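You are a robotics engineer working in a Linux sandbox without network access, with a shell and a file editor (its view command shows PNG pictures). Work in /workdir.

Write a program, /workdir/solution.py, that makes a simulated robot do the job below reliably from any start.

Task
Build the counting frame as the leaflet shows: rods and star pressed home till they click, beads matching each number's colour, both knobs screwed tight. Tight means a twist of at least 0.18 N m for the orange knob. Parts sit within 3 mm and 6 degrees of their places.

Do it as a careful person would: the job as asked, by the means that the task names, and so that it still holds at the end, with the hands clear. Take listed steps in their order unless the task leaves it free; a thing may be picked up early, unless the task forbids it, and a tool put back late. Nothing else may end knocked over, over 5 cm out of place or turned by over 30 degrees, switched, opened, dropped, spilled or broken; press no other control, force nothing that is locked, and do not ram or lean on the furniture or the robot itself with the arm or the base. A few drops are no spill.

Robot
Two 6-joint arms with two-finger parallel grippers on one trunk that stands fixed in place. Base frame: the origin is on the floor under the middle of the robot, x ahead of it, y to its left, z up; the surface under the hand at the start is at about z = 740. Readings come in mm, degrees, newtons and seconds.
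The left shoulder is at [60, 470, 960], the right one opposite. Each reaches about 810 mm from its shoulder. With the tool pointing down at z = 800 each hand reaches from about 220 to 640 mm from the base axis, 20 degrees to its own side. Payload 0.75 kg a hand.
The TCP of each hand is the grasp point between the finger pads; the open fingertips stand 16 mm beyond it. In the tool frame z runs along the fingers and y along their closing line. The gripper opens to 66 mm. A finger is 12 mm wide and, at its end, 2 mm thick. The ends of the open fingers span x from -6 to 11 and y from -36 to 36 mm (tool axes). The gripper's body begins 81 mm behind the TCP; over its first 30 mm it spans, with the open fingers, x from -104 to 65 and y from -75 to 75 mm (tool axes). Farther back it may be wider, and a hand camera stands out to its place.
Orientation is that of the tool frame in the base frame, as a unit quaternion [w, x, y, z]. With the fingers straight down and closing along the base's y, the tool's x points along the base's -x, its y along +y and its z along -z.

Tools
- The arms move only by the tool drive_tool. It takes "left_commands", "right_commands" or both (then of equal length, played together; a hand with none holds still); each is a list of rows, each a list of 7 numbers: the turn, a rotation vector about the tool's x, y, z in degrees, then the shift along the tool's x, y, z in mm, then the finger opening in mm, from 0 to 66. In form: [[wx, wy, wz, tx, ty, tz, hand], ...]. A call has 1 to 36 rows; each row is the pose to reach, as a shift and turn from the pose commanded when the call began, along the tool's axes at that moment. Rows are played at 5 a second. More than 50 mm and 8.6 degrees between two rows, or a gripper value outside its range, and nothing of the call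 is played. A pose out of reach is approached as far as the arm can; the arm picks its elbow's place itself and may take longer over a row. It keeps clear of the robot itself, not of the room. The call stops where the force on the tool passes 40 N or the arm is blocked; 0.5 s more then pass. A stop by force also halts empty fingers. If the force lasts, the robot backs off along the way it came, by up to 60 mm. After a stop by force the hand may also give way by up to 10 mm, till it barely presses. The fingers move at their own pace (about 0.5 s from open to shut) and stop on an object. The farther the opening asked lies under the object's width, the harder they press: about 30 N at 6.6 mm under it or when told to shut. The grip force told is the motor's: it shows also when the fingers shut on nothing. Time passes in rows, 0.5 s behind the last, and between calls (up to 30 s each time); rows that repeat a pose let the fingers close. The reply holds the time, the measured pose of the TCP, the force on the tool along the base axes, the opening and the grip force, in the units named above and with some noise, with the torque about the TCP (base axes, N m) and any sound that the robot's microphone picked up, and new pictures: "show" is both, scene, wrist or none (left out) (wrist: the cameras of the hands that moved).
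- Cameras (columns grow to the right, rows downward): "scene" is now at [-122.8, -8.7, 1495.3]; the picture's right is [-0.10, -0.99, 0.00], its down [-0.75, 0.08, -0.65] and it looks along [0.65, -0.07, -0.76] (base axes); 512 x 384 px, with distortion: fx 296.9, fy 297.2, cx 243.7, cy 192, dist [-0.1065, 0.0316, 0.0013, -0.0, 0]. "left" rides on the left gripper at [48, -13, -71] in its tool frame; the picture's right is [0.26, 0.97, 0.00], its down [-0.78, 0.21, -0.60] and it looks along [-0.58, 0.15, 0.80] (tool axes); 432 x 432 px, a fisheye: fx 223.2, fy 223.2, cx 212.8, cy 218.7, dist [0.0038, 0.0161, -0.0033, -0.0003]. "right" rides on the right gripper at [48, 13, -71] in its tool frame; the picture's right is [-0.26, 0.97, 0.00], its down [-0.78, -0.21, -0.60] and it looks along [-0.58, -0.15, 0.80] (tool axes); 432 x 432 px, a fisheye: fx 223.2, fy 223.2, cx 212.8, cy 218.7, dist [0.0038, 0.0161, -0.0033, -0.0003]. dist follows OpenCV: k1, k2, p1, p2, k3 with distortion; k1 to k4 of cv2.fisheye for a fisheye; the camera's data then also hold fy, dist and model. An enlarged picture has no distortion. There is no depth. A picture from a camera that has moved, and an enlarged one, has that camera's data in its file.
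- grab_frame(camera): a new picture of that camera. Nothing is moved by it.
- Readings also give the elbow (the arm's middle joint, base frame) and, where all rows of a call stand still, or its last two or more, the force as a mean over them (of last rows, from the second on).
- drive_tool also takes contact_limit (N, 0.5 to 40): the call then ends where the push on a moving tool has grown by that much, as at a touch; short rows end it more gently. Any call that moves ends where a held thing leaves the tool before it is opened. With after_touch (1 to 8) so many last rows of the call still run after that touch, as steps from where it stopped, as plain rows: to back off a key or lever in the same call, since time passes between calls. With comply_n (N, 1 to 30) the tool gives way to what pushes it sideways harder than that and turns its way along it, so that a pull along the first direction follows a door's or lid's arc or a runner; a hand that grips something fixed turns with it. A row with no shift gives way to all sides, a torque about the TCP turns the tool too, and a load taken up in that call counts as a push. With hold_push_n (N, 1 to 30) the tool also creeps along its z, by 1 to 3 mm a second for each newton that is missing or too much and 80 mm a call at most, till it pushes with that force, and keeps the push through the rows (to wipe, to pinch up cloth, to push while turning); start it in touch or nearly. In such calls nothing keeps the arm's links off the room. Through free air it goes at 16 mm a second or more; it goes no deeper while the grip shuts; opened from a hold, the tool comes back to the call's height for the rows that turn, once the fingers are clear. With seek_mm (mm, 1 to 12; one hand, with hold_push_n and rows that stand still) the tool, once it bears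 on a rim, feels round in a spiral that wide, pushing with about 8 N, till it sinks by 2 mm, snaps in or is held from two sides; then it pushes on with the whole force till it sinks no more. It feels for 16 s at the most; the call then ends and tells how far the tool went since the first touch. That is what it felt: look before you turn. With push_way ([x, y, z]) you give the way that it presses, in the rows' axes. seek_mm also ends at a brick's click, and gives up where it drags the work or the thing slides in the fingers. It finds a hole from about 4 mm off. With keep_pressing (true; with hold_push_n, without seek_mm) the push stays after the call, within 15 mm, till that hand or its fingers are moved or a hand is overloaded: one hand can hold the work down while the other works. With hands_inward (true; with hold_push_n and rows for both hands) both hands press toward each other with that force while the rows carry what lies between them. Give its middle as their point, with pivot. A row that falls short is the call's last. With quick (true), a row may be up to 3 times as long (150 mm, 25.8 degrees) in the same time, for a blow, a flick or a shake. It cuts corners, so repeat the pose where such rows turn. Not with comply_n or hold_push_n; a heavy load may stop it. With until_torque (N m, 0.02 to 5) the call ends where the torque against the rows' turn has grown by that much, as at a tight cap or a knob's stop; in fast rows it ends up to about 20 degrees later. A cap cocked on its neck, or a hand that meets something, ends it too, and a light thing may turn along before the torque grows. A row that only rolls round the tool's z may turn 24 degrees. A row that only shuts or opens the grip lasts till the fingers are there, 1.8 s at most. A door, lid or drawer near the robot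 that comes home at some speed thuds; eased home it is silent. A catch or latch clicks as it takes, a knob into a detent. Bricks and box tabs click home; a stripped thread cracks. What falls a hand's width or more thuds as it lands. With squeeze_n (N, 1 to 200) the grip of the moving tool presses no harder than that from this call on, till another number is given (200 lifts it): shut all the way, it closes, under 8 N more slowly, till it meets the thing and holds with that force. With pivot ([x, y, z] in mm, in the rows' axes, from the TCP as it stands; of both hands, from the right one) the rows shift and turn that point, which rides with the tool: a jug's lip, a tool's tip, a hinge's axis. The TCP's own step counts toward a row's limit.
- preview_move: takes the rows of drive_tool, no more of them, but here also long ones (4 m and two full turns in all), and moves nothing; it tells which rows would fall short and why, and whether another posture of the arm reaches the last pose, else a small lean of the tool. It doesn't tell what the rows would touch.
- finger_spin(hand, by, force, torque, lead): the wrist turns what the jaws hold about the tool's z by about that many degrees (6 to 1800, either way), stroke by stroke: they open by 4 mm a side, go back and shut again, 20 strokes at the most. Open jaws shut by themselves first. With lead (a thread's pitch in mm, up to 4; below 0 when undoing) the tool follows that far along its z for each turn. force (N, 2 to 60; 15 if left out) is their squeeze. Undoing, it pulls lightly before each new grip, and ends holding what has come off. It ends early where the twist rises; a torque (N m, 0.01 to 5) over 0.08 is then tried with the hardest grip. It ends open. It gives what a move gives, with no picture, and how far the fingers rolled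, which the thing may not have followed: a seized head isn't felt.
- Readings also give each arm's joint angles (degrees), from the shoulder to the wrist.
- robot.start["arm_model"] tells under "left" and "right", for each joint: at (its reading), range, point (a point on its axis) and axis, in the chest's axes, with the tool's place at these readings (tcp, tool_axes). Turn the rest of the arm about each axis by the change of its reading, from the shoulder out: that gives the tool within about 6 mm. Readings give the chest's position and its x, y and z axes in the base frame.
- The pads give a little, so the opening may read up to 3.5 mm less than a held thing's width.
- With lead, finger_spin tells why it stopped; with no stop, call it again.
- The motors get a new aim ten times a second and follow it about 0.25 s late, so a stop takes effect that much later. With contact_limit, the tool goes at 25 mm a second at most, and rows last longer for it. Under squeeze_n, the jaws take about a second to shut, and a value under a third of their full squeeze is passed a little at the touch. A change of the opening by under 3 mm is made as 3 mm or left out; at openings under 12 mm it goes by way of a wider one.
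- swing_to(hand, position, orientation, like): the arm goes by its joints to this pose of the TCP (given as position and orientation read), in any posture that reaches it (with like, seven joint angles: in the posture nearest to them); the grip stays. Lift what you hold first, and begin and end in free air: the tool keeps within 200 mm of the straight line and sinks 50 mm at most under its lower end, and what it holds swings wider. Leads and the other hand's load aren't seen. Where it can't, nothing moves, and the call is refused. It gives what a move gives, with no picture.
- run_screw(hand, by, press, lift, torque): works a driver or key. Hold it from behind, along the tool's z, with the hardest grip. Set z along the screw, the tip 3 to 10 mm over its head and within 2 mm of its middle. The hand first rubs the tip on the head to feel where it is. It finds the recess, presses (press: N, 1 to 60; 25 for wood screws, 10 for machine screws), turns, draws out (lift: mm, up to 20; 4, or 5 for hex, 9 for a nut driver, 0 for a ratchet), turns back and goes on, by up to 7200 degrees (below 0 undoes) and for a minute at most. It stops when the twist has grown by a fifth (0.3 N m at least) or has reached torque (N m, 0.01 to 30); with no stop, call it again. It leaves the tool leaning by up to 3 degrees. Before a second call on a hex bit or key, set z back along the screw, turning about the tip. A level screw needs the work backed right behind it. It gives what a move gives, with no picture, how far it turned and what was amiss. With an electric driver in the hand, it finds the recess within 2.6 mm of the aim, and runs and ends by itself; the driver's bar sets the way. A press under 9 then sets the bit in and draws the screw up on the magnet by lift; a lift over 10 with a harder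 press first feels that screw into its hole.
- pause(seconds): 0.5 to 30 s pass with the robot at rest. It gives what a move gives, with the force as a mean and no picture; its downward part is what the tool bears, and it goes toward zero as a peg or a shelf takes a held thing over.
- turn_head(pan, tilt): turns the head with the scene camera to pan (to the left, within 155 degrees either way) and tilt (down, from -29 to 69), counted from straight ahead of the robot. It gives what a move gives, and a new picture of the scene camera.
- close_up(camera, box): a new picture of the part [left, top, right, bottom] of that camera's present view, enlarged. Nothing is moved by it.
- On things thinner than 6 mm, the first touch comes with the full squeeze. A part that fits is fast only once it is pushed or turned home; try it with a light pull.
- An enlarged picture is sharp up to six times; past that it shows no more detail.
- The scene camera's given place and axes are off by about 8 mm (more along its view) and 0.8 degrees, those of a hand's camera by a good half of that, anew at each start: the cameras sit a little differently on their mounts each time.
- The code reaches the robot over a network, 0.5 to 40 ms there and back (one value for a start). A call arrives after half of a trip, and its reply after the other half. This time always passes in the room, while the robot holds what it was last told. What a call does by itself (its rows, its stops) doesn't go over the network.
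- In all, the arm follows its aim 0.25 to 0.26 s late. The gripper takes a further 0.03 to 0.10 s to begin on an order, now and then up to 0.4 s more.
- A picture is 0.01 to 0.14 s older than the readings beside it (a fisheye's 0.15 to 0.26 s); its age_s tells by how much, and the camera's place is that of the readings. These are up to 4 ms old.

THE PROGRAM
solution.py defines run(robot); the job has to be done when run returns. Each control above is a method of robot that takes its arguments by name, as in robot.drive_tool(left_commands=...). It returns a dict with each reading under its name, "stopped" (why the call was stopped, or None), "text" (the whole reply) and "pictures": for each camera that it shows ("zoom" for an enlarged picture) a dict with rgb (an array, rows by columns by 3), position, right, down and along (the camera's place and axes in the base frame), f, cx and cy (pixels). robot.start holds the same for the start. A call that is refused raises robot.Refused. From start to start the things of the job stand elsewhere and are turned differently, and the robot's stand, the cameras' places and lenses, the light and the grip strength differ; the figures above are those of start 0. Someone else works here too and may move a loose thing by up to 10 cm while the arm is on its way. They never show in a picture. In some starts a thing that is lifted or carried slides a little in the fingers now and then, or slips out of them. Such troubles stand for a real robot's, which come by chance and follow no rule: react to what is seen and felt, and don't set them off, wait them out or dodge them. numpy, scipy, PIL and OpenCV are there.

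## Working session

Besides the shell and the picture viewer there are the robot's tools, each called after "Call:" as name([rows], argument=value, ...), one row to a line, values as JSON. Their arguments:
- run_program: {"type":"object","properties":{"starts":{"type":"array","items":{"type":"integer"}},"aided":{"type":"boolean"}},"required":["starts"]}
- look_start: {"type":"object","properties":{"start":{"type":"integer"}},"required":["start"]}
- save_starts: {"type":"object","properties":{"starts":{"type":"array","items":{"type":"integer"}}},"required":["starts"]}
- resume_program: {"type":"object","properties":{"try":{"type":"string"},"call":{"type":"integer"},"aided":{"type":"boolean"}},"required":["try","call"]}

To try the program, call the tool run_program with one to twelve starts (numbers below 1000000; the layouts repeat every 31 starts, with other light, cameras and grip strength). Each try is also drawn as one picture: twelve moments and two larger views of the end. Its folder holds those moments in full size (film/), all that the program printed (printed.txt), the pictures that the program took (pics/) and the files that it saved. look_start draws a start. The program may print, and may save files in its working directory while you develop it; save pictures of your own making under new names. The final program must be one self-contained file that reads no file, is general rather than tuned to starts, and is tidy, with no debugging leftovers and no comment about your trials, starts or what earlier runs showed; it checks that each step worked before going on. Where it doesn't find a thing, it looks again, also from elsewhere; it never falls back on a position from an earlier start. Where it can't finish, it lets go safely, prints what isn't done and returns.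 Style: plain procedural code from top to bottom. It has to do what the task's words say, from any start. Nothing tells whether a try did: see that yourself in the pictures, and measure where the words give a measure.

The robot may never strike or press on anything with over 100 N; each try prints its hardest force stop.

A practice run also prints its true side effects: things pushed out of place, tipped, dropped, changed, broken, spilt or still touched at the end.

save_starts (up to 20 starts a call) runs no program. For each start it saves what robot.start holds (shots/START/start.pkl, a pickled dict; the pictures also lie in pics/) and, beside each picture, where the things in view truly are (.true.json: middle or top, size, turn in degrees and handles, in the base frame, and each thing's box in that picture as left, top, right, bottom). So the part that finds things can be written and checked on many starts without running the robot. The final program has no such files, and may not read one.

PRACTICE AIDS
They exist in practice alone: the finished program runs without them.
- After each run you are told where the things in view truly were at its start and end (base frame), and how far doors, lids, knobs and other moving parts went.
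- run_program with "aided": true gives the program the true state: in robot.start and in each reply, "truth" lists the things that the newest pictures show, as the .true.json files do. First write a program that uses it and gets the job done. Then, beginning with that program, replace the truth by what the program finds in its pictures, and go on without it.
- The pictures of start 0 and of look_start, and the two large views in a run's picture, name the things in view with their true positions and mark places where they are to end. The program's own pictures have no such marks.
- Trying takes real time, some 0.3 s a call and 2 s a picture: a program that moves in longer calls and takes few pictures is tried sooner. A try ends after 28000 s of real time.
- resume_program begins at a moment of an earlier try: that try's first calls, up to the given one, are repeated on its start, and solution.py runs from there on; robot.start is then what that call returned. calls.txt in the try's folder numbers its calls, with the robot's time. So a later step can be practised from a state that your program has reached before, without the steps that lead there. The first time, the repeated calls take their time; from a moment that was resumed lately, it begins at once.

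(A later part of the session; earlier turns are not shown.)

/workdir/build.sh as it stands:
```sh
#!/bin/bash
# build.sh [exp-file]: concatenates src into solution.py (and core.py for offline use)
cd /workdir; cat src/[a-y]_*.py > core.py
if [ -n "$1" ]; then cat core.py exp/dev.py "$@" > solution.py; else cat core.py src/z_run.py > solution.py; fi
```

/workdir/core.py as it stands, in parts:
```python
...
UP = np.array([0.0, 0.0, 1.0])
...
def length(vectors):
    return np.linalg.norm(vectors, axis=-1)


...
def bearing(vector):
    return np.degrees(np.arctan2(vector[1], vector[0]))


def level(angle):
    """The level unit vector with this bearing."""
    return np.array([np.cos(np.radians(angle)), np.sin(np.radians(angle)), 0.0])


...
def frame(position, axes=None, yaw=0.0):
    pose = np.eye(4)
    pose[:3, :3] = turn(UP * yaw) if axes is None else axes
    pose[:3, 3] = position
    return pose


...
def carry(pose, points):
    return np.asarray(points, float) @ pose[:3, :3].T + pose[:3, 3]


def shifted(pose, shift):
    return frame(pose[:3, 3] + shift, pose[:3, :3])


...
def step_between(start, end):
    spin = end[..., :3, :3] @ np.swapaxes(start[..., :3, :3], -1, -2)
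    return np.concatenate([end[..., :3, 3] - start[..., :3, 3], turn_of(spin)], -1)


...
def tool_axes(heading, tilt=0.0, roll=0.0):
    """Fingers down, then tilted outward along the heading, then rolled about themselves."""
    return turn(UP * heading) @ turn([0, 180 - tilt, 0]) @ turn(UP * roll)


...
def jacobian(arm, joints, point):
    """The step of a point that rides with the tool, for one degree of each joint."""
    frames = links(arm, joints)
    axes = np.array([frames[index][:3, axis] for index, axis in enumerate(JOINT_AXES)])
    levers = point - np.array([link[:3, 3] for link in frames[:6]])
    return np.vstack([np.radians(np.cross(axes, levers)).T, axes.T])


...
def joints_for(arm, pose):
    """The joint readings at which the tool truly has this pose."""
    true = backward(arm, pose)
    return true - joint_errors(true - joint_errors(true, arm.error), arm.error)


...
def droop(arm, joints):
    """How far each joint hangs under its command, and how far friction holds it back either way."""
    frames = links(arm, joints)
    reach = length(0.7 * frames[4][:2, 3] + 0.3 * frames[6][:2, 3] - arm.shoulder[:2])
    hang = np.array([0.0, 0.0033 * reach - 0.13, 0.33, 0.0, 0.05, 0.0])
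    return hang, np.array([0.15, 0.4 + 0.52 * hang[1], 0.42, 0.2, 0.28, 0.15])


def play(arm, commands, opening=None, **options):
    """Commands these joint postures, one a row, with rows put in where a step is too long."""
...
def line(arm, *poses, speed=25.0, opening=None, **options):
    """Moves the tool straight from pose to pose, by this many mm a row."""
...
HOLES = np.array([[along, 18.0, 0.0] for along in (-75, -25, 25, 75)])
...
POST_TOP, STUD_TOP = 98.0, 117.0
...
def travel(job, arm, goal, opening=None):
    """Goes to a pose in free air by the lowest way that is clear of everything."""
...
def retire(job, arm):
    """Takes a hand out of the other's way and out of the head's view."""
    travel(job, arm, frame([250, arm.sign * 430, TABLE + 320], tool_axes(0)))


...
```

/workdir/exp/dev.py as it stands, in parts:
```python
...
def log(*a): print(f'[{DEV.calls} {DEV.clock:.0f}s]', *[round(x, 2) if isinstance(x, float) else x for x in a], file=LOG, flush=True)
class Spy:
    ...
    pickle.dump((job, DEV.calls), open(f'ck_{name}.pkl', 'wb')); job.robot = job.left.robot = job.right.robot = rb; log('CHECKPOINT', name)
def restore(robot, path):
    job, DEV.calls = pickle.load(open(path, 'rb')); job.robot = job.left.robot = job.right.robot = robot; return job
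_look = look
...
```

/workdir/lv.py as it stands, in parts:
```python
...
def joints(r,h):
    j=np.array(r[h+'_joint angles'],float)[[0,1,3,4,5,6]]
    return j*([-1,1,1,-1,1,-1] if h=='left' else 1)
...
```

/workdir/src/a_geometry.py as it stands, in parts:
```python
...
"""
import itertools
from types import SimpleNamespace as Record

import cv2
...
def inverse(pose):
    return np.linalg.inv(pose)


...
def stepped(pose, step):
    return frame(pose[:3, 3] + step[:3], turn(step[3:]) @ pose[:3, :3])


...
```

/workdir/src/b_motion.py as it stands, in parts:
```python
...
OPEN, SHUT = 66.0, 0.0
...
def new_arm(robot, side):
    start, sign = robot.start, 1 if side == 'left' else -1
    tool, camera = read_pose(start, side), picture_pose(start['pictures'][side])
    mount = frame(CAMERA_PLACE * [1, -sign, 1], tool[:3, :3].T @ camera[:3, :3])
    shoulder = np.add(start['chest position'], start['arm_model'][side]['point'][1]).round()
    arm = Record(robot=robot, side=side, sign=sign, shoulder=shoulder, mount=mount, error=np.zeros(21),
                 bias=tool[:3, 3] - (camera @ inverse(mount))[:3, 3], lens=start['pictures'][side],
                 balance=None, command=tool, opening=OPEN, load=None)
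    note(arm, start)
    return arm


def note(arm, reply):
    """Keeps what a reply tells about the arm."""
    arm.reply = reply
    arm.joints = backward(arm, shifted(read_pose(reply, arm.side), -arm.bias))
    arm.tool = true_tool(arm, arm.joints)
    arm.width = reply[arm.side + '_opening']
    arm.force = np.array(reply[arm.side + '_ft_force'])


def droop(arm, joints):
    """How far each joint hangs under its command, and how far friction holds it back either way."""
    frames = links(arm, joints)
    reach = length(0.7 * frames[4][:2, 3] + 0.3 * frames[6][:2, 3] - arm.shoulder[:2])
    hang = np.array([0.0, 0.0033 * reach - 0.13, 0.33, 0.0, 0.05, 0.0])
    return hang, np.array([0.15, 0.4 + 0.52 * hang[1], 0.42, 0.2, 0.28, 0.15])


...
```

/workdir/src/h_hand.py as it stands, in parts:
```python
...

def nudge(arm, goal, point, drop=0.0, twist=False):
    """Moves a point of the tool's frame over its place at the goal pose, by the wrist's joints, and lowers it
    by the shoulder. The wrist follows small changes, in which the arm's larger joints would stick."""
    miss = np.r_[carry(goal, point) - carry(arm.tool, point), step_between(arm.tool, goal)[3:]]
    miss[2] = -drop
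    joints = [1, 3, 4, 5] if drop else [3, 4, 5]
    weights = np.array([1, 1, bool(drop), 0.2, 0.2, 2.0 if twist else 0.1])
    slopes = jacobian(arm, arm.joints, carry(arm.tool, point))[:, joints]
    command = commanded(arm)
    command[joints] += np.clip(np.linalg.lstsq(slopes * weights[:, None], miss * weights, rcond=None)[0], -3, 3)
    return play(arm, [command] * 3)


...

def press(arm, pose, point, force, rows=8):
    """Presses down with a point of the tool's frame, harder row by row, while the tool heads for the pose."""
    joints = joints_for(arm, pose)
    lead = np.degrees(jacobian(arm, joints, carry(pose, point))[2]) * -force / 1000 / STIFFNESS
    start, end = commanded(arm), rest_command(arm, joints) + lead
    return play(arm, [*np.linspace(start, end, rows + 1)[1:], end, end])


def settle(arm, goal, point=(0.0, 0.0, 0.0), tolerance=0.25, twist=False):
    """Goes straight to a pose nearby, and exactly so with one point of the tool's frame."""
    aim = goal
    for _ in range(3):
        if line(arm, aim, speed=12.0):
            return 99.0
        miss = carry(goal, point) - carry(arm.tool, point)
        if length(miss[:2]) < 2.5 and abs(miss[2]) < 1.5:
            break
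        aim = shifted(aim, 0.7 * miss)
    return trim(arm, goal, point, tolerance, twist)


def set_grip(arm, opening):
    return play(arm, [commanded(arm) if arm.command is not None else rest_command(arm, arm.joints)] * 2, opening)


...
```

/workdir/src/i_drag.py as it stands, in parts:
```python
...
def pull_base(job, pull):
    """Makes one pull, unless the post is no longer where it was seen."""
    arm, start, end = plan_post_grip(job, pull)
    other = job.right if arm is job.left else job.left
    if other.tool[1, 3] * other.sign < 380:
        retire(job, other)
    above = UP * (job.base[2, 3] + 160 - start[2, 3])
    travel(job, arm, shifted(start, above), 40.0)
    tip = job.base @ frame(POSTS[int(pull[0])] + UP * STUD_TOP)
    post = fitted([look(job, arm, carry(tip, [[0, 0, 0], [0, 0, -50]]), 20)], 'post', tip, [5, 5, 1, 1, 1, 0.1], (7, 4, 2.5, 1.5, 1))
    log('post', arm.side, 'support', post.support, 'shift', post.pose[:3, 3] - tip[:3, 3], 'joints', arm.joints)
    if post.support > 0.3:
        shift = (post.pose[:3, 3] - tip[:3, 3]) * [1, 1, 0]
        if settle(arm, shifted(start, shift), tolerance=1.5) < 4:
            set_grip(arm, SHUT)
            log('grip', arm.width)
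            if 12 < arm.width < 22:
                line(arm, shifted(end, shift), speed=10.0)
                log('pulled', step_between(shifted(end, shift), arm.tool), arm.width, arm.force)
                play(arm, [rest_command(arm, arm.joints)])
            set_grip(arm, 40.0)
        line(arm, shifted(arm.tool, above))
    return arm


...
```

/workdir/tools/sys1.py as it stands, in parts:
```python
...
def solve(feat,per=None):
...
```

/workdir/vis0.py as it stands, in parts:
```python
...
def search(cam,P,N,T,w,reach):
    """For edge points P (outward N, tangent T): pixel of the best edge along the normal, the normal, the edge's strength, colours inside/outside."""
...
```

```bash
cd /workdir; cat > exp/e9.py <<'EOF'
def run(robot):
    robot = Spy(robot); job = restore(robot, '/workdir/runs/020_start0/ck_A2.pkl')
    rng = np.random.default_rng(0); out = []
    try:
      for arm in (job.right, job.left):
        for trial in range(18):
            variant = trial % 3
            place = carry(job.base, HOLES[rng.integers(4)]) + [rng.uniform(-5, 5), rng.uniform(-5, 5), 170]
            tilt = 0 if length(place[:2] - arm.shoulder[:2]) < 540 else 25
            goal = frame(place, tool_axes(bearing(place - arm.shoulder), tilt)); point = np.array([0, 0, 60.])
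            travel(job, arm, shifted(goal, UP * 30)); line(arm, goal, speed=12)
            rec = []
            for k in range(6):
                miss = carry(goal, point) - carry(arm.tool, point); J = jacobian(arm, arm.joints, carry(arm.tool, point))
                js = [0, 4] if variant < 2 else [3, 4]
                dq = np.zeros(6); dq[js] = np.linalg.solve(J[:2, js], miss[:2])
                dq[length(J[:2].T) * np.abs(dq) < 0.3] = 0
                q0 = arm.joints.copy(); hang, fr = droop(arm, q0)
                if not dq.any(): rec.append((miss, dq, None, None)); break
                cmd = q0 + dq - hang + fr * np.sign(dq) * (0.6 if variant == 1 else 1.0)
                play(arm, [cmd] * 3); rec.append((miss, dq, cmd + hang - q0, arm.joints - q0))
            miss0 = carry(goal, point) - carry(arm.tool, point); J = jacobian(arm, arm.joints, carry(arm.tool, point)); q0 = arm.joints.copy(); hang, fr = droop(arm, q0)
            dq = np.zeros(6); dq[1] = -5 / J[2, 1]
            cmd = q0 + dq - hang + fr * np.sign(dq)
            play(arm, [*np.linspace(q0 - hang + fr * np.sign(dq) * .7, cmd, 5), cmd, cmd]); d = carry(arm.tool, point) - (carry(goal, point) - miss0)
            out.append((arm.side, variant, q0, rec, miss0, d, arm.joints - q0, J))
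        retire(job, arm)
    except Exception: log(traceback.format_exc())
    pickle.dump(out, open('out.pkl', 'wb'))
EOF
./build.sh exp/e9.py
```

```text
(no output)
```

Call:
resume_program(try="020_start0", call=133)

```text
start 0: the program ran to its end; ended at 585 s after 284 calls; force stops 0; side effects: none; picture: runs/025_start0/film.png
truly, at the start (base frame, mm): counting frame base middle [506.0, 61.0, 813.0], turned -25.0 degrees; purple bead middle [570.0, 311.0, 754.0], turned -87.0 degrees; blue bead middle [434.0, 369.0, 754.0], turned -87.0 degrees; blue bead middle [634.0, 348.0, 754.0], turned -87.0 degrees; red bead middle [502.0, 340.0, 754.0], turned -87.0 degrees; red bead middle [638.0, 282.0, 754.0], turned -87.0 degrees; red bead middle [498.0, 406.0, 754.0], turned -87.0 degrees; green bead middle [438.0, 304.0, 754.0], turned -87.0 degrees; green bead middle [630.0, 414.0, 754.0], turned -87.0 degrees; green bead middle [506.0, 275.0, 754.0], turned -87.0 degrees; green bead middle [566.0, 377.0, 754.0], turned -87.0 degrees; top rail middle [524.0, -163.0, 761.0], turned -17.0 degrees; bead rod middle [476.0, -383.0, 812.0], turned -90.0 degrees; bead rod middle [526.0, -383.0, 812.0], turned -90.0 degrees; bead rod middle [576.0, -383.0, 812.0], turned -90.0 degrees; bead rod middle [626.0, -384.0, 812.0], turned -90.0 degrees
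truly, at the end (base frame, mm): counting frame base middle [284.0, 4.0, 813.0], turned -90.0 degrees; purple bead middle [570.0, 311.0, 754.0], turned -87.0 degrees; blue bead middle [434.0, 369.0, 754.0], turned -87.0 degrees; blue bead middle [634.0, 348.0, 754.0], turned -87.0 degrees; red bead middle [502.0, 340.0, 754.0], turned -87.0 degrees; red bead middle [638.0, 282.0, 754.0], turned -87.0 degrees; red bead middle [498.0, 406.0, 754.0], turned -87.0 degrees; green bead middle [438.0, 304.0, 754.0], turned -87.0 degrees; green bead middle [630.0, 414.0, 754.0], turned -87.0 degrees; green bead middle [506.0, 275.0, 754.0], turned -87.0 degrees; green bead middle [566.0, 377.0, 754.0], turned -87.0 degrees; top rail middle [524.0, -163.0, 761.0], turned -17.0 degrees; bead rod middle [476.0, -383.0, 812.0], turned -90.0 degrees; bead rod middle [526.0, -383.0, 812.0], turned -90.0 degrees; bead rod middle [576.0, -383.0, 812.0], turned -90.0 degrees; bead rod middle [626.0, -384.0, 812.0], turned -90.0 degrees
```

```bash
cd /workdir; cat runs/025_start0/log.txt | head; python3 - <<'EOF'
import pickle, numpy as np
np.set_printoptions(precision=2,suppress=True,linewidth=200)
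O=pickle.load(open('runs/025_start0/out.pkl','rb'))
for v in range(3):
    print('variant',v)
    for side,var,q0,rec,m0,d,dq,J in O:
        if var!=v: continue
        pred=J[:3,1]*dq[1]
        print(side[0],' '.join('%.1f'%np.hypot(*r[0][:2]) for r in rec).ljust(24),'| end %.2f z %.1f'%(np.hypot(*m0[:2]),m0[2]),'| dz %.1f'%d[2],'dev',(d-pred)[:2],'dq',dq)
for j in (0,3,4):
    X=np.array([(r[2][j],r[3][j]) for o in O for r in o[3] if r[2] is not None and r[1][j]!=0]); s=np.sign(X[:,0]); X*=s[:,None]
    X=X[np.argsort(X[:,0])]; print(j,len(X)); print(np.array([np.r_[c.mean(0),(c[:,1]-c[:,0]).std()] for c in np.array_split(X,6)]).T)
EOF
```

```text
variant 0
r 1.9 2.5 1.0 0.8 0.7 0.6  | end 0.58 z -3.0 | dz -2.8 dev [ 0.3 -0.4] dq [-0.01  0.3   0.08 -0.09 -0.06  0.01]
r 1.6 0.8 0.6 0.5 1.4 1.1  | end 0.97 z -1.8 | dz -3.9 dev [-0.46 -0.92] dq [-0.06  0.42  0.11  0.1   0.09 -0.09]
r 0.2                      | end 0.21 z -1.8 | dz -3.9 dev [-0.27 -0.15] dq [ 0.02  0.57 -0.14 -0.01  0.24  0.02]
r 1.4 0.7 1.8 0.8 0.9 0.9  | end 0.82 z 1.9 | dz -2.1 dev [-0.85 -0.9 ] dq [ 0.06 -0.03  0.39 -0.08 -0.21  0.1 ]
r 0.7 0.6 0.4 0.4 0.3      | end 0.26 z -2.6 | dz -4.3 dev [-0.09 -0.18] dq [-0.02  0.49  0.08  0.04 -0.06 -0.03]
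r 0.2                      | end 0.16 z -2.6 | dz -2.6 dev [ 0.16 -0.34] dq [ 0.    0.25 -0.01 -0.09  0.06  0.05]
l 0.9 0.3                  | end 0.25 z -1.8 | dz -4.7 dev [-0.37  1.84] dq [ 0.04  0.26  0.47  0.04 -0.16  0.18]
l 1.0 0.9 0.8 0.8 0.8 0.8  | end 0.76 z -1.9 | dz -2.2 dev [-0.29  0.59] dq [-0.02  0.06  0.26  0.05 -0.16 -0.05]
l 1.8 0.9 0.9 0.8 0.7 0.7  | end 0.74 z -2.2 | dz -2.2 dev [-0.76  0.84] dq [-0.04  0.08  0.22  0.03 -0.04 -0.22]
l 1.6 1.5 1.6 1.5 1.4 1.4  | end 1.31 z -1.9 | dz -2.1 dev [-0.28  0.94] dq [-0.02  0.04  0.29  0.1  -0.16 -0.24]
l 1.9 0.5 0.5 0.6 0.6 0.6  | end 0.64 z -2.5 | dz -3.9 dev [-0.5   0.86] dq [-0.01  0.29  0.32  0.02 -0.19  0.13]
l 2.8 0.8 0.7 0.6 0.5 0.5  | end 0.65 z -0.8 | dz -5.5 dev [-0.51  2.54] dq [-0.01  0.12  0.63  0.19 -0.18  0.04]
variant 1
r 1.4 1.1 1.0 1.0 0.9 0.9  | end 0.81 z -1.8 | dz -3.2 dev [-0.04 -0.49] dq [-0.04  0.2   0.27  0.03 -0.21 -0.04]
r 1.9 1.8 1.6 1.8 1.7 1.5  | end 1.39 z -3.0 | dz -2.4 dev [-1.   -0.96] dq [ 0.01  0.1   0.19  0.12  0.05 -0.05]
r 2.0 1.1 1.2 1.0 1.1 1.1  | end 1.07 z -2.8 | dz -1.9 dev [-0.14 -0.81] dq [-0.05  0.09  0.11  0.1   0.06 -0.2 ]
r 1.5 1.7 1.4 1.4 1.4 1.3  | end 1.29 z -2.8 | dz -3.9 dev [-0.08 -0.87] dq [-0.01  0.42  0.09 -0.07  0.05  0.  ]
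r 1.1 0.6 0.5 0.4 0.3 0.3  | end 0.27 z -2.2 | dz -4.6 dev [-0.07 -1.06] dq [-0.06  0.47  0.08  0.01  0.11  0.  ]
r 0.9 1.0 0.9 0.8 0.8 0.8  | end 0.67 z -3.0 | dz -3.9 dev [ 0.35 -0.53] dq [ 0.01  0.54 -0.16 -0.15  0.25  0.03]
l 2.0 0.2                  | end 0.20 z 0.7 | dz -3.5 dev [-1.16  2.09] dq [-0.03 -0.01  0.53  0.02 -0.1  -0.11]
l 2.4 1.1 1.2 1.4 1.4 1.4  | end 1.13 z -0.9 | dz -2.0 dev [-0.12  0.76] dq [ 0.03  0.06  0.24 -0.01 -0.16  0.19]
l 1.3 0.2                  | end 0.20 z -1.9 | dz -2.8 dev [-0.99  0.8 ] dq [ 0.01  0.02  0.5  -0.12 -0.33  0.02]
l 2.2 1.9 1.8 1.6 1.5 1.5  | end 1.53 z -3.0 | dz -1.8 dev [-0.63  0.98] dq [-0.04  0.    0.28  0.08 -0.11 -0.15]
l 1.3 0.7 0.7 0.7 1.1 0.9  | end 0.15 z -2.0 | dz -2.0 dev [-0.45  0.99] dq [-0.01 -0.01  0.4   0.04 -0.23 -0.12]
l 0.9 0.3 0.4 0.5 0.5 0.6  | end 0.59 z -1.3 | dz -2.3 dev [-0.97  1.35] dq [-0.01 -0.02  0.48 -0.03 -0.2  -0.01]
variant 2
r 1.9 0.8 0.1              | end 0.15 z -1.3 | dz -2.6 dev [-0.11 -0.68] dq [-0.01  0.08  0.37 -0.04 -0.29 -0.  ]
r 0.4 0.4 0.6 0.3 1.5 1.0  | end 0.82 z -2.3 | dz -4.4 dev [-0.76 -0.92] dq [-0.03  0.41  0.22  0.1  -0.02 -0.06]
r 1.4 0.7 0.6 0.7 1.7 2.1  | end 0.56 z -3.1 | dz -2.0 dev [-0.28 -0.49] dq [-0.07  0.11  0.15  0.21 -0.07 -0.18]
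r 1.6 1.1 2.5 1.3 0.8 0.8  | end 0.85 z -3.2 | dz -4.0 dev [-0.82 -0.91] dq [ 0.02  0.24  0.25  0.04 -0.06 -0.21]
r 1.9 0.7 1.0 0.9 0.7 0.5  | end 0.40 z -3.4 | dz -1.4 dev [-0.28 -0.17] dq [-0.01  0.07  0.13  0.09 -0.11 -0.06]
r 0.8 1.2 1.0 0.5 0.3 0.2  | end 0.18 z -1.2 | dz -3.8 dev [-0.05 -0.12] dq [ 0.    0.4   0.06 -0.01 -0.05 -0.09]
l 1.5 0.9 0.3              | end 0.30 z -0.6 | dz -2.9 dev [-0.3  0.8] dq [-0.01  0.06  0.45  0.04 -0.36 -0.02]
l 0.9 0.5 2.1 0.7 0.5 0.5  | end 0.48 z 0.0 | dz -3.9 dev [-0.3   0.94] dq [ 0.02  0.29  0.3   0.02 -0.18  0.  ]
l 1.7 0.8 0.8 1.4 1.3 0.3  | end 0.27 z 5.1 | dz -2.9 dev [-0.  1.] dq [ 0.03  0.16  0.19  0.03 -0.02  0.11]
l 2.2 1.3 0.5 0.2          | end 0.22 z -2.6 | dz -3.9 dev [-0.96  1.58] dq [ 0.02  0.09  0.48 -0.11 -0.21  0.01]
l 2.0 2.1 1.5 0.8 0.6 0.8  | end 1.75 z 6.0 | dz -2.8 dev [-0.42  1.17] dq [-0.01 -0.    0.49  0.05 -0.33 -0.04]
l 2.6 0.7 0.6 0.5 0.5 0.5  | end 0.45 z -1.9 | dz -1.6 dev [-0.33  1.08] dq [-0.    0.    0.24  0.06 -0.07 -0.1 ]
0 84
[[0.13 0.17 0.19 0.2  0.22 0.27]
 [0.   0.01 0.01 0.02 0.01 0.04]
 [0.01 0.02 0.02 0.03 0.02 0.03]]
3 35
[[0.29 0.31 0.34 0.39 0.46 0.6 ]
 [0.09 0.33 0.22 0.31 0.34 0.51]
 [0.09 0.24 0.14 0.13 0.22 0.11]]
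4 145
[[0.3  0.38 0.42 0.46 0.54 0.7 ]
 [0.06 0.1  0.12 0.1  0.16 0.4 ]
 [0.09 0.15 0.19 0.18 0.23 0.31]]
```

```bash
cd /workdir; cat > exp/e10.py <<'EOF'
def run(robot):
    robot = Spy(robot); job = restore(robot, '/workdir/runs/020_start0/ck_A2.pkl')
    rng = np.random.default_rng(1); out = []
    try:
      for arm in (job.right, job.left):
        for trial in range(12):
            variant = trial % 3
            place = carry(job.base, HOLES[rng.integers(4)]) + [rng.uniform(-5, 5), rng.uniform(-5, 5), 170]
            tilt = 0 if length(place[:2] - arm.shoulder[:2]) < 540 else 25
            goal = frame(place, tool_axes(bearing(place - arm.shoulder), tilt)); point = np.array([0, 0, 60.])
            travel(job, arm, shifted(goal, UP * 30))
            side = level(bearing(place - arm.shoulder) + 90); aim = np.zeros(3); rec = []
            for k in range(7):
                g = shifted(goal, aim)
                if variant == 0: line(arm, shifted(g, UP * 12 + side * 4), shifted(g, UP * 12), g, speed=2.5)
                elif variant == 1: line(arm, shifted(g, UP * 15 + side * 5), shifted(g, UP * 15), g, speed=6)
                else: line(arm, shifted(g, UP * 15), g, speed=4)
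                miss = carry(goal, point) - carry(arm.tool, point)
                rec.append(np.r_[miss @ np.cross(side, UP), miss @ side, miss[2], aim @ np.cross(side, UP), aim @ side, aim[2], step_between(arm.tool, goal)[3:], arm.joints - joints_for(arm, g)])
                aim = aim + miss * (0.9 if k == 0 else 0.5)
            out.append((arm.side, variant, arm.joints, np.array(rec)))
        retire(job, arm)
    except Exception: log(traceback.format_exc())
    pickle.dump(out, open('out.pkl', 'wb'))
EOF
./build.sh exp/e10.py
```

```text
(no output)
```

Call:
resume_program(try="020_start0", call=133)

```text
start 0: the program ran to its end; ended at 710 s after 194 calls; force stops 0; side effects: none; picture: runs/026_start0/film.png
truly, at the start (base frame, mm): counting frame base middle [506.0, 61.0, 813.0], turned -25.0 degrees; purple bead middle [570.0, 311.0, 754.0], turned -87.0 degrees; blue bead middle [434.0, 369.0, 754.0], turned -87.0 degrees; blue bead middle [634.0, 348.0, 754.0], turned -87.0 degrees; red bead middle [502.0, 340.0, 754.0], turned -87.0 degrees; red bead middle [638.0, 282.0, 754.0], turned -87.0 degrees; red bead middle [498.0, 406.0, 754.0], turned -87.0 degrees; green bead middle [438.0, 304.0, 754.0], turned -87.0 degrees; green bead middle [630.0, 414.0, 754.0], turned -87.0 degrees; green bead middle [506.0, 275.0, 754.0], turned -87.0 degrees; green bead middle [566.0, 377.0, 754.0], turned -87.0 degrees; top rail middle [524.0, -163.0, 761.0], turned -17.0 degrees; bead rod middle [476.0, -383.0, 812.0], turned -90.0 degrees; bead rod middle [526.0, -383.0, 812.0], turned -90.0 degrees; bead rod middle [576.0, -383.0, 812.0], turned -90.0 degrees; bead rod middle [626.0, -384.0, 812.0], turned -90.0 degrees
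truly, at the end (base frame, mm): counting frame base middle [284.0, 4.0, 813.0], turned -90.0 degrees; purple bead middle [570.0, 311.0, 754.0], turned -87.0 degrees; blue bead middle [434.0, 369.0, 754.0], turned -87.0 degrees; blue bead middle [634.0, 348.0, 754.0], turned -87.0 degrees; red bead middle [502.0, 340.0, 754.0], turned -87.0 degrees; red bead middle [638.0, 282.0, 754.0], turned -87.0 degrees; red bead middle [498.0, 406.0, 754.0], turned -87.0 degrees; green bead middle [438.0, 304.0, 754.0], turned -87.0 degrees; green bead middle [630.0, 414.0, 754.0], turned -87.0 degrees; green bead middle [506.0, 275.0, 754.0], turned -87.0 degrees; green bead middle [566.0, 377.0, 754.0], turned -87.0 degrees; top rail middle [524.0, -163.0, 761.0], turned -17.0 degrees; bead rod middle [476.0, -383.0, 812.0], turned -90.0 degrees; bead rod middle [526.0, -383.0, 812.0], turned -90.0 degrees; bead rod middle [576.0, -383.0, 812.0], turned -90.0 degrees; bead rod middle [626.0, -384.0, 812.0], turned -90.0 degrees
```

```bash
cd /workdir; cat runs/026_start0/log.txt | head; python3 - <<'EOF'
import pickle, numpy as np
np.set_printoptions(precision=1,suppress=True,linewidth=200)
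O=pickle.load(open('runs/026_start0/out.pkl','rb'))
for v in range(3):
    print('variant',v)
    for side,var,q0,R in O:
        if var==v: print(side[0],'j2 %3.0f'%q0[2],'rad',R[:,0],'tan',R[:,1],'z',R[:,2])
    A=np.array([o[3] for o in O if o[1]==v]); print('rms',np.sqrt((A[:,2:,:3]**2).mean((0,1))).round(2).tolist(),'joint err mean',A[:,:,9:].mean((0,1)).round(2).tolist(),'sd within',A[:,:,9:].std(1).mean(0).round(2).tolist())
EOF
```

```text
variant 0
r j2  83 rad [ 2.  -0.1 -0.5 -0.4 -0.1 -0.1  0.6] tan [ 0.6 -1.2  0.2  1.1  0.1 -0.3  0.2] z [-0.9 -0.9 -0.2  0.4 -0.3  0.1  0.9]
r j2  84 rad [ 1.5  0.2 -1.4  1.  -0.5  0.3  0.5] tan [-0.5  1.1 -0.1 -0.  -0.4 -0.3  0.5] z [-1.6  0.1  0.4 -0.2  0.  -0.1 -0.3]
r j2  68 rad [ 0.9 -0.5  1.5  0.1 -0.6 -0.4  1.4] tan [-0.7  0.4  1.1 -0.4 -0.   0.1 -0.2] z [-1.5 -1.   1.1 -0.9 -1.7  0.8  2.3]
r j2  80 rad [-0.5 -0.   0.8 -0.8  0.8 -0.7  0.7] tan [ 0.3 -0.1 -0.4  0.6 -0.4 -0.4  0.1] z [-1.5  0.4 -0.4 -0.3 -0.   0.1 -0.5]
l j2  69 rad [ 0.9  0.2  0.8  0.5 -0.5  0.7 -0.2] tan [-0.4  1.  -0.2  0.3 -0.2  0.  -0.3] z [-4.5  1.3  2.3  1.   1.   0.2  0.8]
l j2  66 rad [ 2.   0.8  0.8 -0.9  0.1 -0.3  0.4] tan [-0.4  0.2 -0.5  1.1  0.  -1.2  0.9] z [-2.3  1.6 -0.9  1.8  2.4  1.5  0.7]
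l j2  84 rad [ 2.4 -0.3  0.2 -0.9  0.6 -0.5  0.6] tan [-0.7  1.3 -0.6  0.2  0.6  0.4 -0.4] z [-1.1 -1.   0.9 -1.7  1.2  0.3  0.6]
l j2  82 rad [ 1.7  0.5 -0.5  1.  -0.1 -0.6 -0.6] tan [ 0.1 -0.1  0.6 -0.5 -0.3 -0.1  0.2] z [-1.2 -0.2 -0.1  0.1  0.3  0.2 -0.2]
rms [0.68, 0.49, 0.99] joint err mean [-0.01, -0.32, 0.27, 0.02, 0.08, 0.0] sd within [0.04, 0.1, 0.18, 0.1, 0.18, 0.16]
variant 1
r j2  66 rad [ 0.1  1.1  0.4 -0.1  0.2  0.9 -0.6] tan [ 0.2 -0.5 -0.6  0.1 -0.1  0.1 -0.2] z [-0.6  0.1  0.  -2.3 -1.4  2.6 -1.7]
r j2  82 rad [ 0.2  0.6 -0.7  1.1 -0.  -1.1  0.6] tan [ 0.1 -0.4  0.   0.1  0.2  0.1 -0.1] z [-1.2 -0.1 -0.8  0.1  0.2 -0.4 -0.3]
r j2  83 rad [ 1.6 -0.6  0.8 -1.3  0.6 -0.  -0.8] tan [-0.4  0.2 -0.9  0.4 -0.6  0.1  0.5] z [-1.1 -0.5  0.  -0.1 -0.3  0.4  0.1]
r j2  67 rad [-0.8  2.3 -0.7 -0.4  0.1 -0.2 -0.6] tan [ 0.1  0.7 -0.9 -0.5 -0.3 -0.5  0.4] z [-1.9  0.1 -0.3  0.2  0.1 -0.2  0.6]
l j2  83 rad [ 2.3 -0.  -0.1  0.8 -0.2 -0.6  0.9] tan [-1.   0.6  0.9 -0.8  0.9 -0.2 -0.7] z [-0.7 -1.   0.1  0.7 -0.3 -0.3 -0.1]
l j2  67 rad [ 0.9 -0.3  0.9  0.6 -0.8 -0.2 -0.1] tan [-0.7  0.1 -0.4 -0.1  0.1 -0.3  0.9] z [-1.1 -0.6  0.9  1.  -0.9  0.   0.3]
l j2  84 rad [ 1.   1.3  0.4  0.3 -1.7  0.9  0.2] tan [-0.4 -0.4  0.2 -0.2 -0.2  0.1 -0. ] z [-1.3 -0.1  0.5 -0.2 -0.2 -0.5  0.7]
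l j2  68 rad [ 1.6 -0.2  0.4 -0.7  1.1 -0.3  0. ] tan [-1.1  0.7 -0.2  0.3  0.2 -0.1 -0. ] z [-0.7 -0.5  0.2 -0.3  1.4 -1.2 -0.1]
rms [0.68, 0.44, 0.82] joint err mean [0.03, -0.29, 0.24, 0.05, 0.04, -0.03] sd within [0.05, 0.09, 0.18, 0.09, 0.14, 0.13]
variant 2
r j2  82 rad [ 0.6 -0.4 -0.5  0.   0.6 -0.3  0.8] tan [ 0.5  0.6  0.3  0.4 -0.2  0.5 -0.3] z [-1.1 -0.7 -0.3 -0.1 -0.   0.  -0.5]
r j2  82 rad [-0.2  1.4 -0.7  0.2 -0.2  0.4 -0.2] tan [ 0.2  0.3  0.1  0.5  0.5 -0.1 -0.3] z [-2.1  0.6 -0.3 -0.1  0.1 -0.3 -0.1]
r j2  67 rad [ 0.6  0.1  0.5  0.3  0.2 -0.   0.3] tan [ 0.9  0.6  0.8 -0.9 -0.7 -0.6 -1.3] z [-4.4  1.7  1.   1.4 -1.3  0.6  1.2]
r j2  66 rad [ 0.7 -0.1 -0.7 -0.5  0.4 -0.7 -0.1] tan [ 0.5  0.5  0.5  0.3  0.5 -0.2  0.2] z [-1.7 -0.4  0.  -0.6  2.1 -1.  -0.5]
l j2  68 rad [ 1.4  0.4  0.4  0.5 -0.5  0.5  0.3] tan [-0.1  0.3 -0.1  1.   0.9  0.5  0.4] z [-0.8 -0.8  0.4  0.8 -0.1 -0.8 -0.5]
l j2  84 rad [ 1.8  0.7  0.5 -0.6 -0.6  0.3  0.6] tan [ 0.6  0.8  0.1  0.3 -0.6 -0.8  0.2] z [-0.  -1.6 -0.2  0.  -0.1  0.3  0.2]
l j2  81 rad [ 1.7 -0.3  0.4 -0.4 -0.4 -0.2  0.1] tan [ 0.6  0.  -0.2  0.2 -0.3 -0.1  0.3] z [-2.2  0.6  0.7  0.5 -0.6  0.1 -0.2]
l j2  81 rad [ 1.3 -0.4 -0.2  0.3  0.3  0.4 -0.5] tan [ 1.1 -0.5 -0.1 -0.2 -0.  -0.6  0.2] z [-0.9 -0.2  0.6 -0.7 -0.5 -0.3 -0.1]
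rms [0.44, 0.5, 0.65] joint err mean [-0.09, -0.3, 0.19, 0.01, 0.08, -0.07] sd within [0.03, 0.07, 0.12, 0.09, 0.12, 0.13]
```

```bash
cd /workdir
python3 - <<'EOF'
import re
s=open('src/h_hand.py').read()
a=s.index('def nudge('); b=s.index('def press(')
s=s[:a]+s[b:]
a=s.index('def settle('); b=s.index('def set_grip(')
s=s[:a]+'''def come_down(arm, goal, point, correction, rise=14.0):
    """Comes straight down to a pose, aiming beside it by a step about a point of the tool's frame. Gives the step that is missed."""
    tip = frame(point)
    aim = stepped(goal @ tip, correction) @ inverse(tip)
    line(arm, shifted(aim, UP * rise), aim, speed=4.0)
    return step_between(arm.tool @ tip, goal @ tip) * [1, 1, 1, 0, 0, 1]


def rehearse(arm, goal, point, tolerance=0.7, span=0.0):
    """Comes down to a pose in free air till that is exact, and gives the correction for the joints' friction.
    The span is how far the held thing stands out from the point."""
    correction = np.zeros(6)
    for gain in (0.8, 0.5, 0.5, 0.5, 0.5):
        miss = come_down(arm, goal, point, correction)
        log('   rehearse', miss)
        correction += gain * np.clip(miss, -6, 6)
        if length(miss[:2]) + span * abs(np.radians(miss[5])) < tolerance and abs(miss[2]) < 2.5:
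            break
    return correction


'''+s[b:]
open('src/h_hand.py','w').write(s)

s=open('src/b_motion.py').read()
s=s.replace("opening=OPEN, load=None)","opening=OPEN, load=None, clicked=False)")
s=s.replace("""    arm.force = np.array(reply[arm.side + '_ft_force'])
""","""    arm.force = np.array(reply[arm.side + '_ft_force'])
    arm.clicked |= bool(re.search(r'heard:.*(snap|click)', reply.get('text', '')))
""")
s=s.replace("0.0033 * reach - 0.13, 0.33,","0.0033 * reach - 0.33, 0.4,")
open('src/b_motion.py','w').write(s)
s=open('src/a_geometry.py').read()
s=s.replace("import itertools\n","import itertools\nimport re\n")
open('src/a_geometry.py','w').write(s)

s=open('src/i_drag.py').read()
s=s.replace("""        if settle(arm, shifted(start, shift), tolerance=1.5) < 4:
""","""        correction = rehearse(arm, shifted(start, shift + UP * (STUD_TOP + 22) * 0 + above * 0.8), np.zeros(3), 2.0)
        if length(come_down(arm, shifted(start, shift), np.zeros(3), correction)[:3]) < 7:
""").replace(" + UP * (STUD_TOP + 22) * 0","")
open('src/i_drag.py','w').write(s)
EOF
sed -i 's/^def restore(robot, path):/def restore(robot, path):/' exp/dev.py
python3 - <<'EOF'
s=open('/workdir/exp/dev.py').read()
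s=s.replace("job.robot = job.left.robot = job.right.robot = robot; return job","job.robot = job.left.robot = job.right.robot = robot; job.left.clicked = job.right.clicked = False; return job")
open('/workdir/exp/dev.py','w').write(s)
EOF
python3 tools/dv.py 021_start0 135 145 148 176
```

```text
[135, 145, 148, 176]
```

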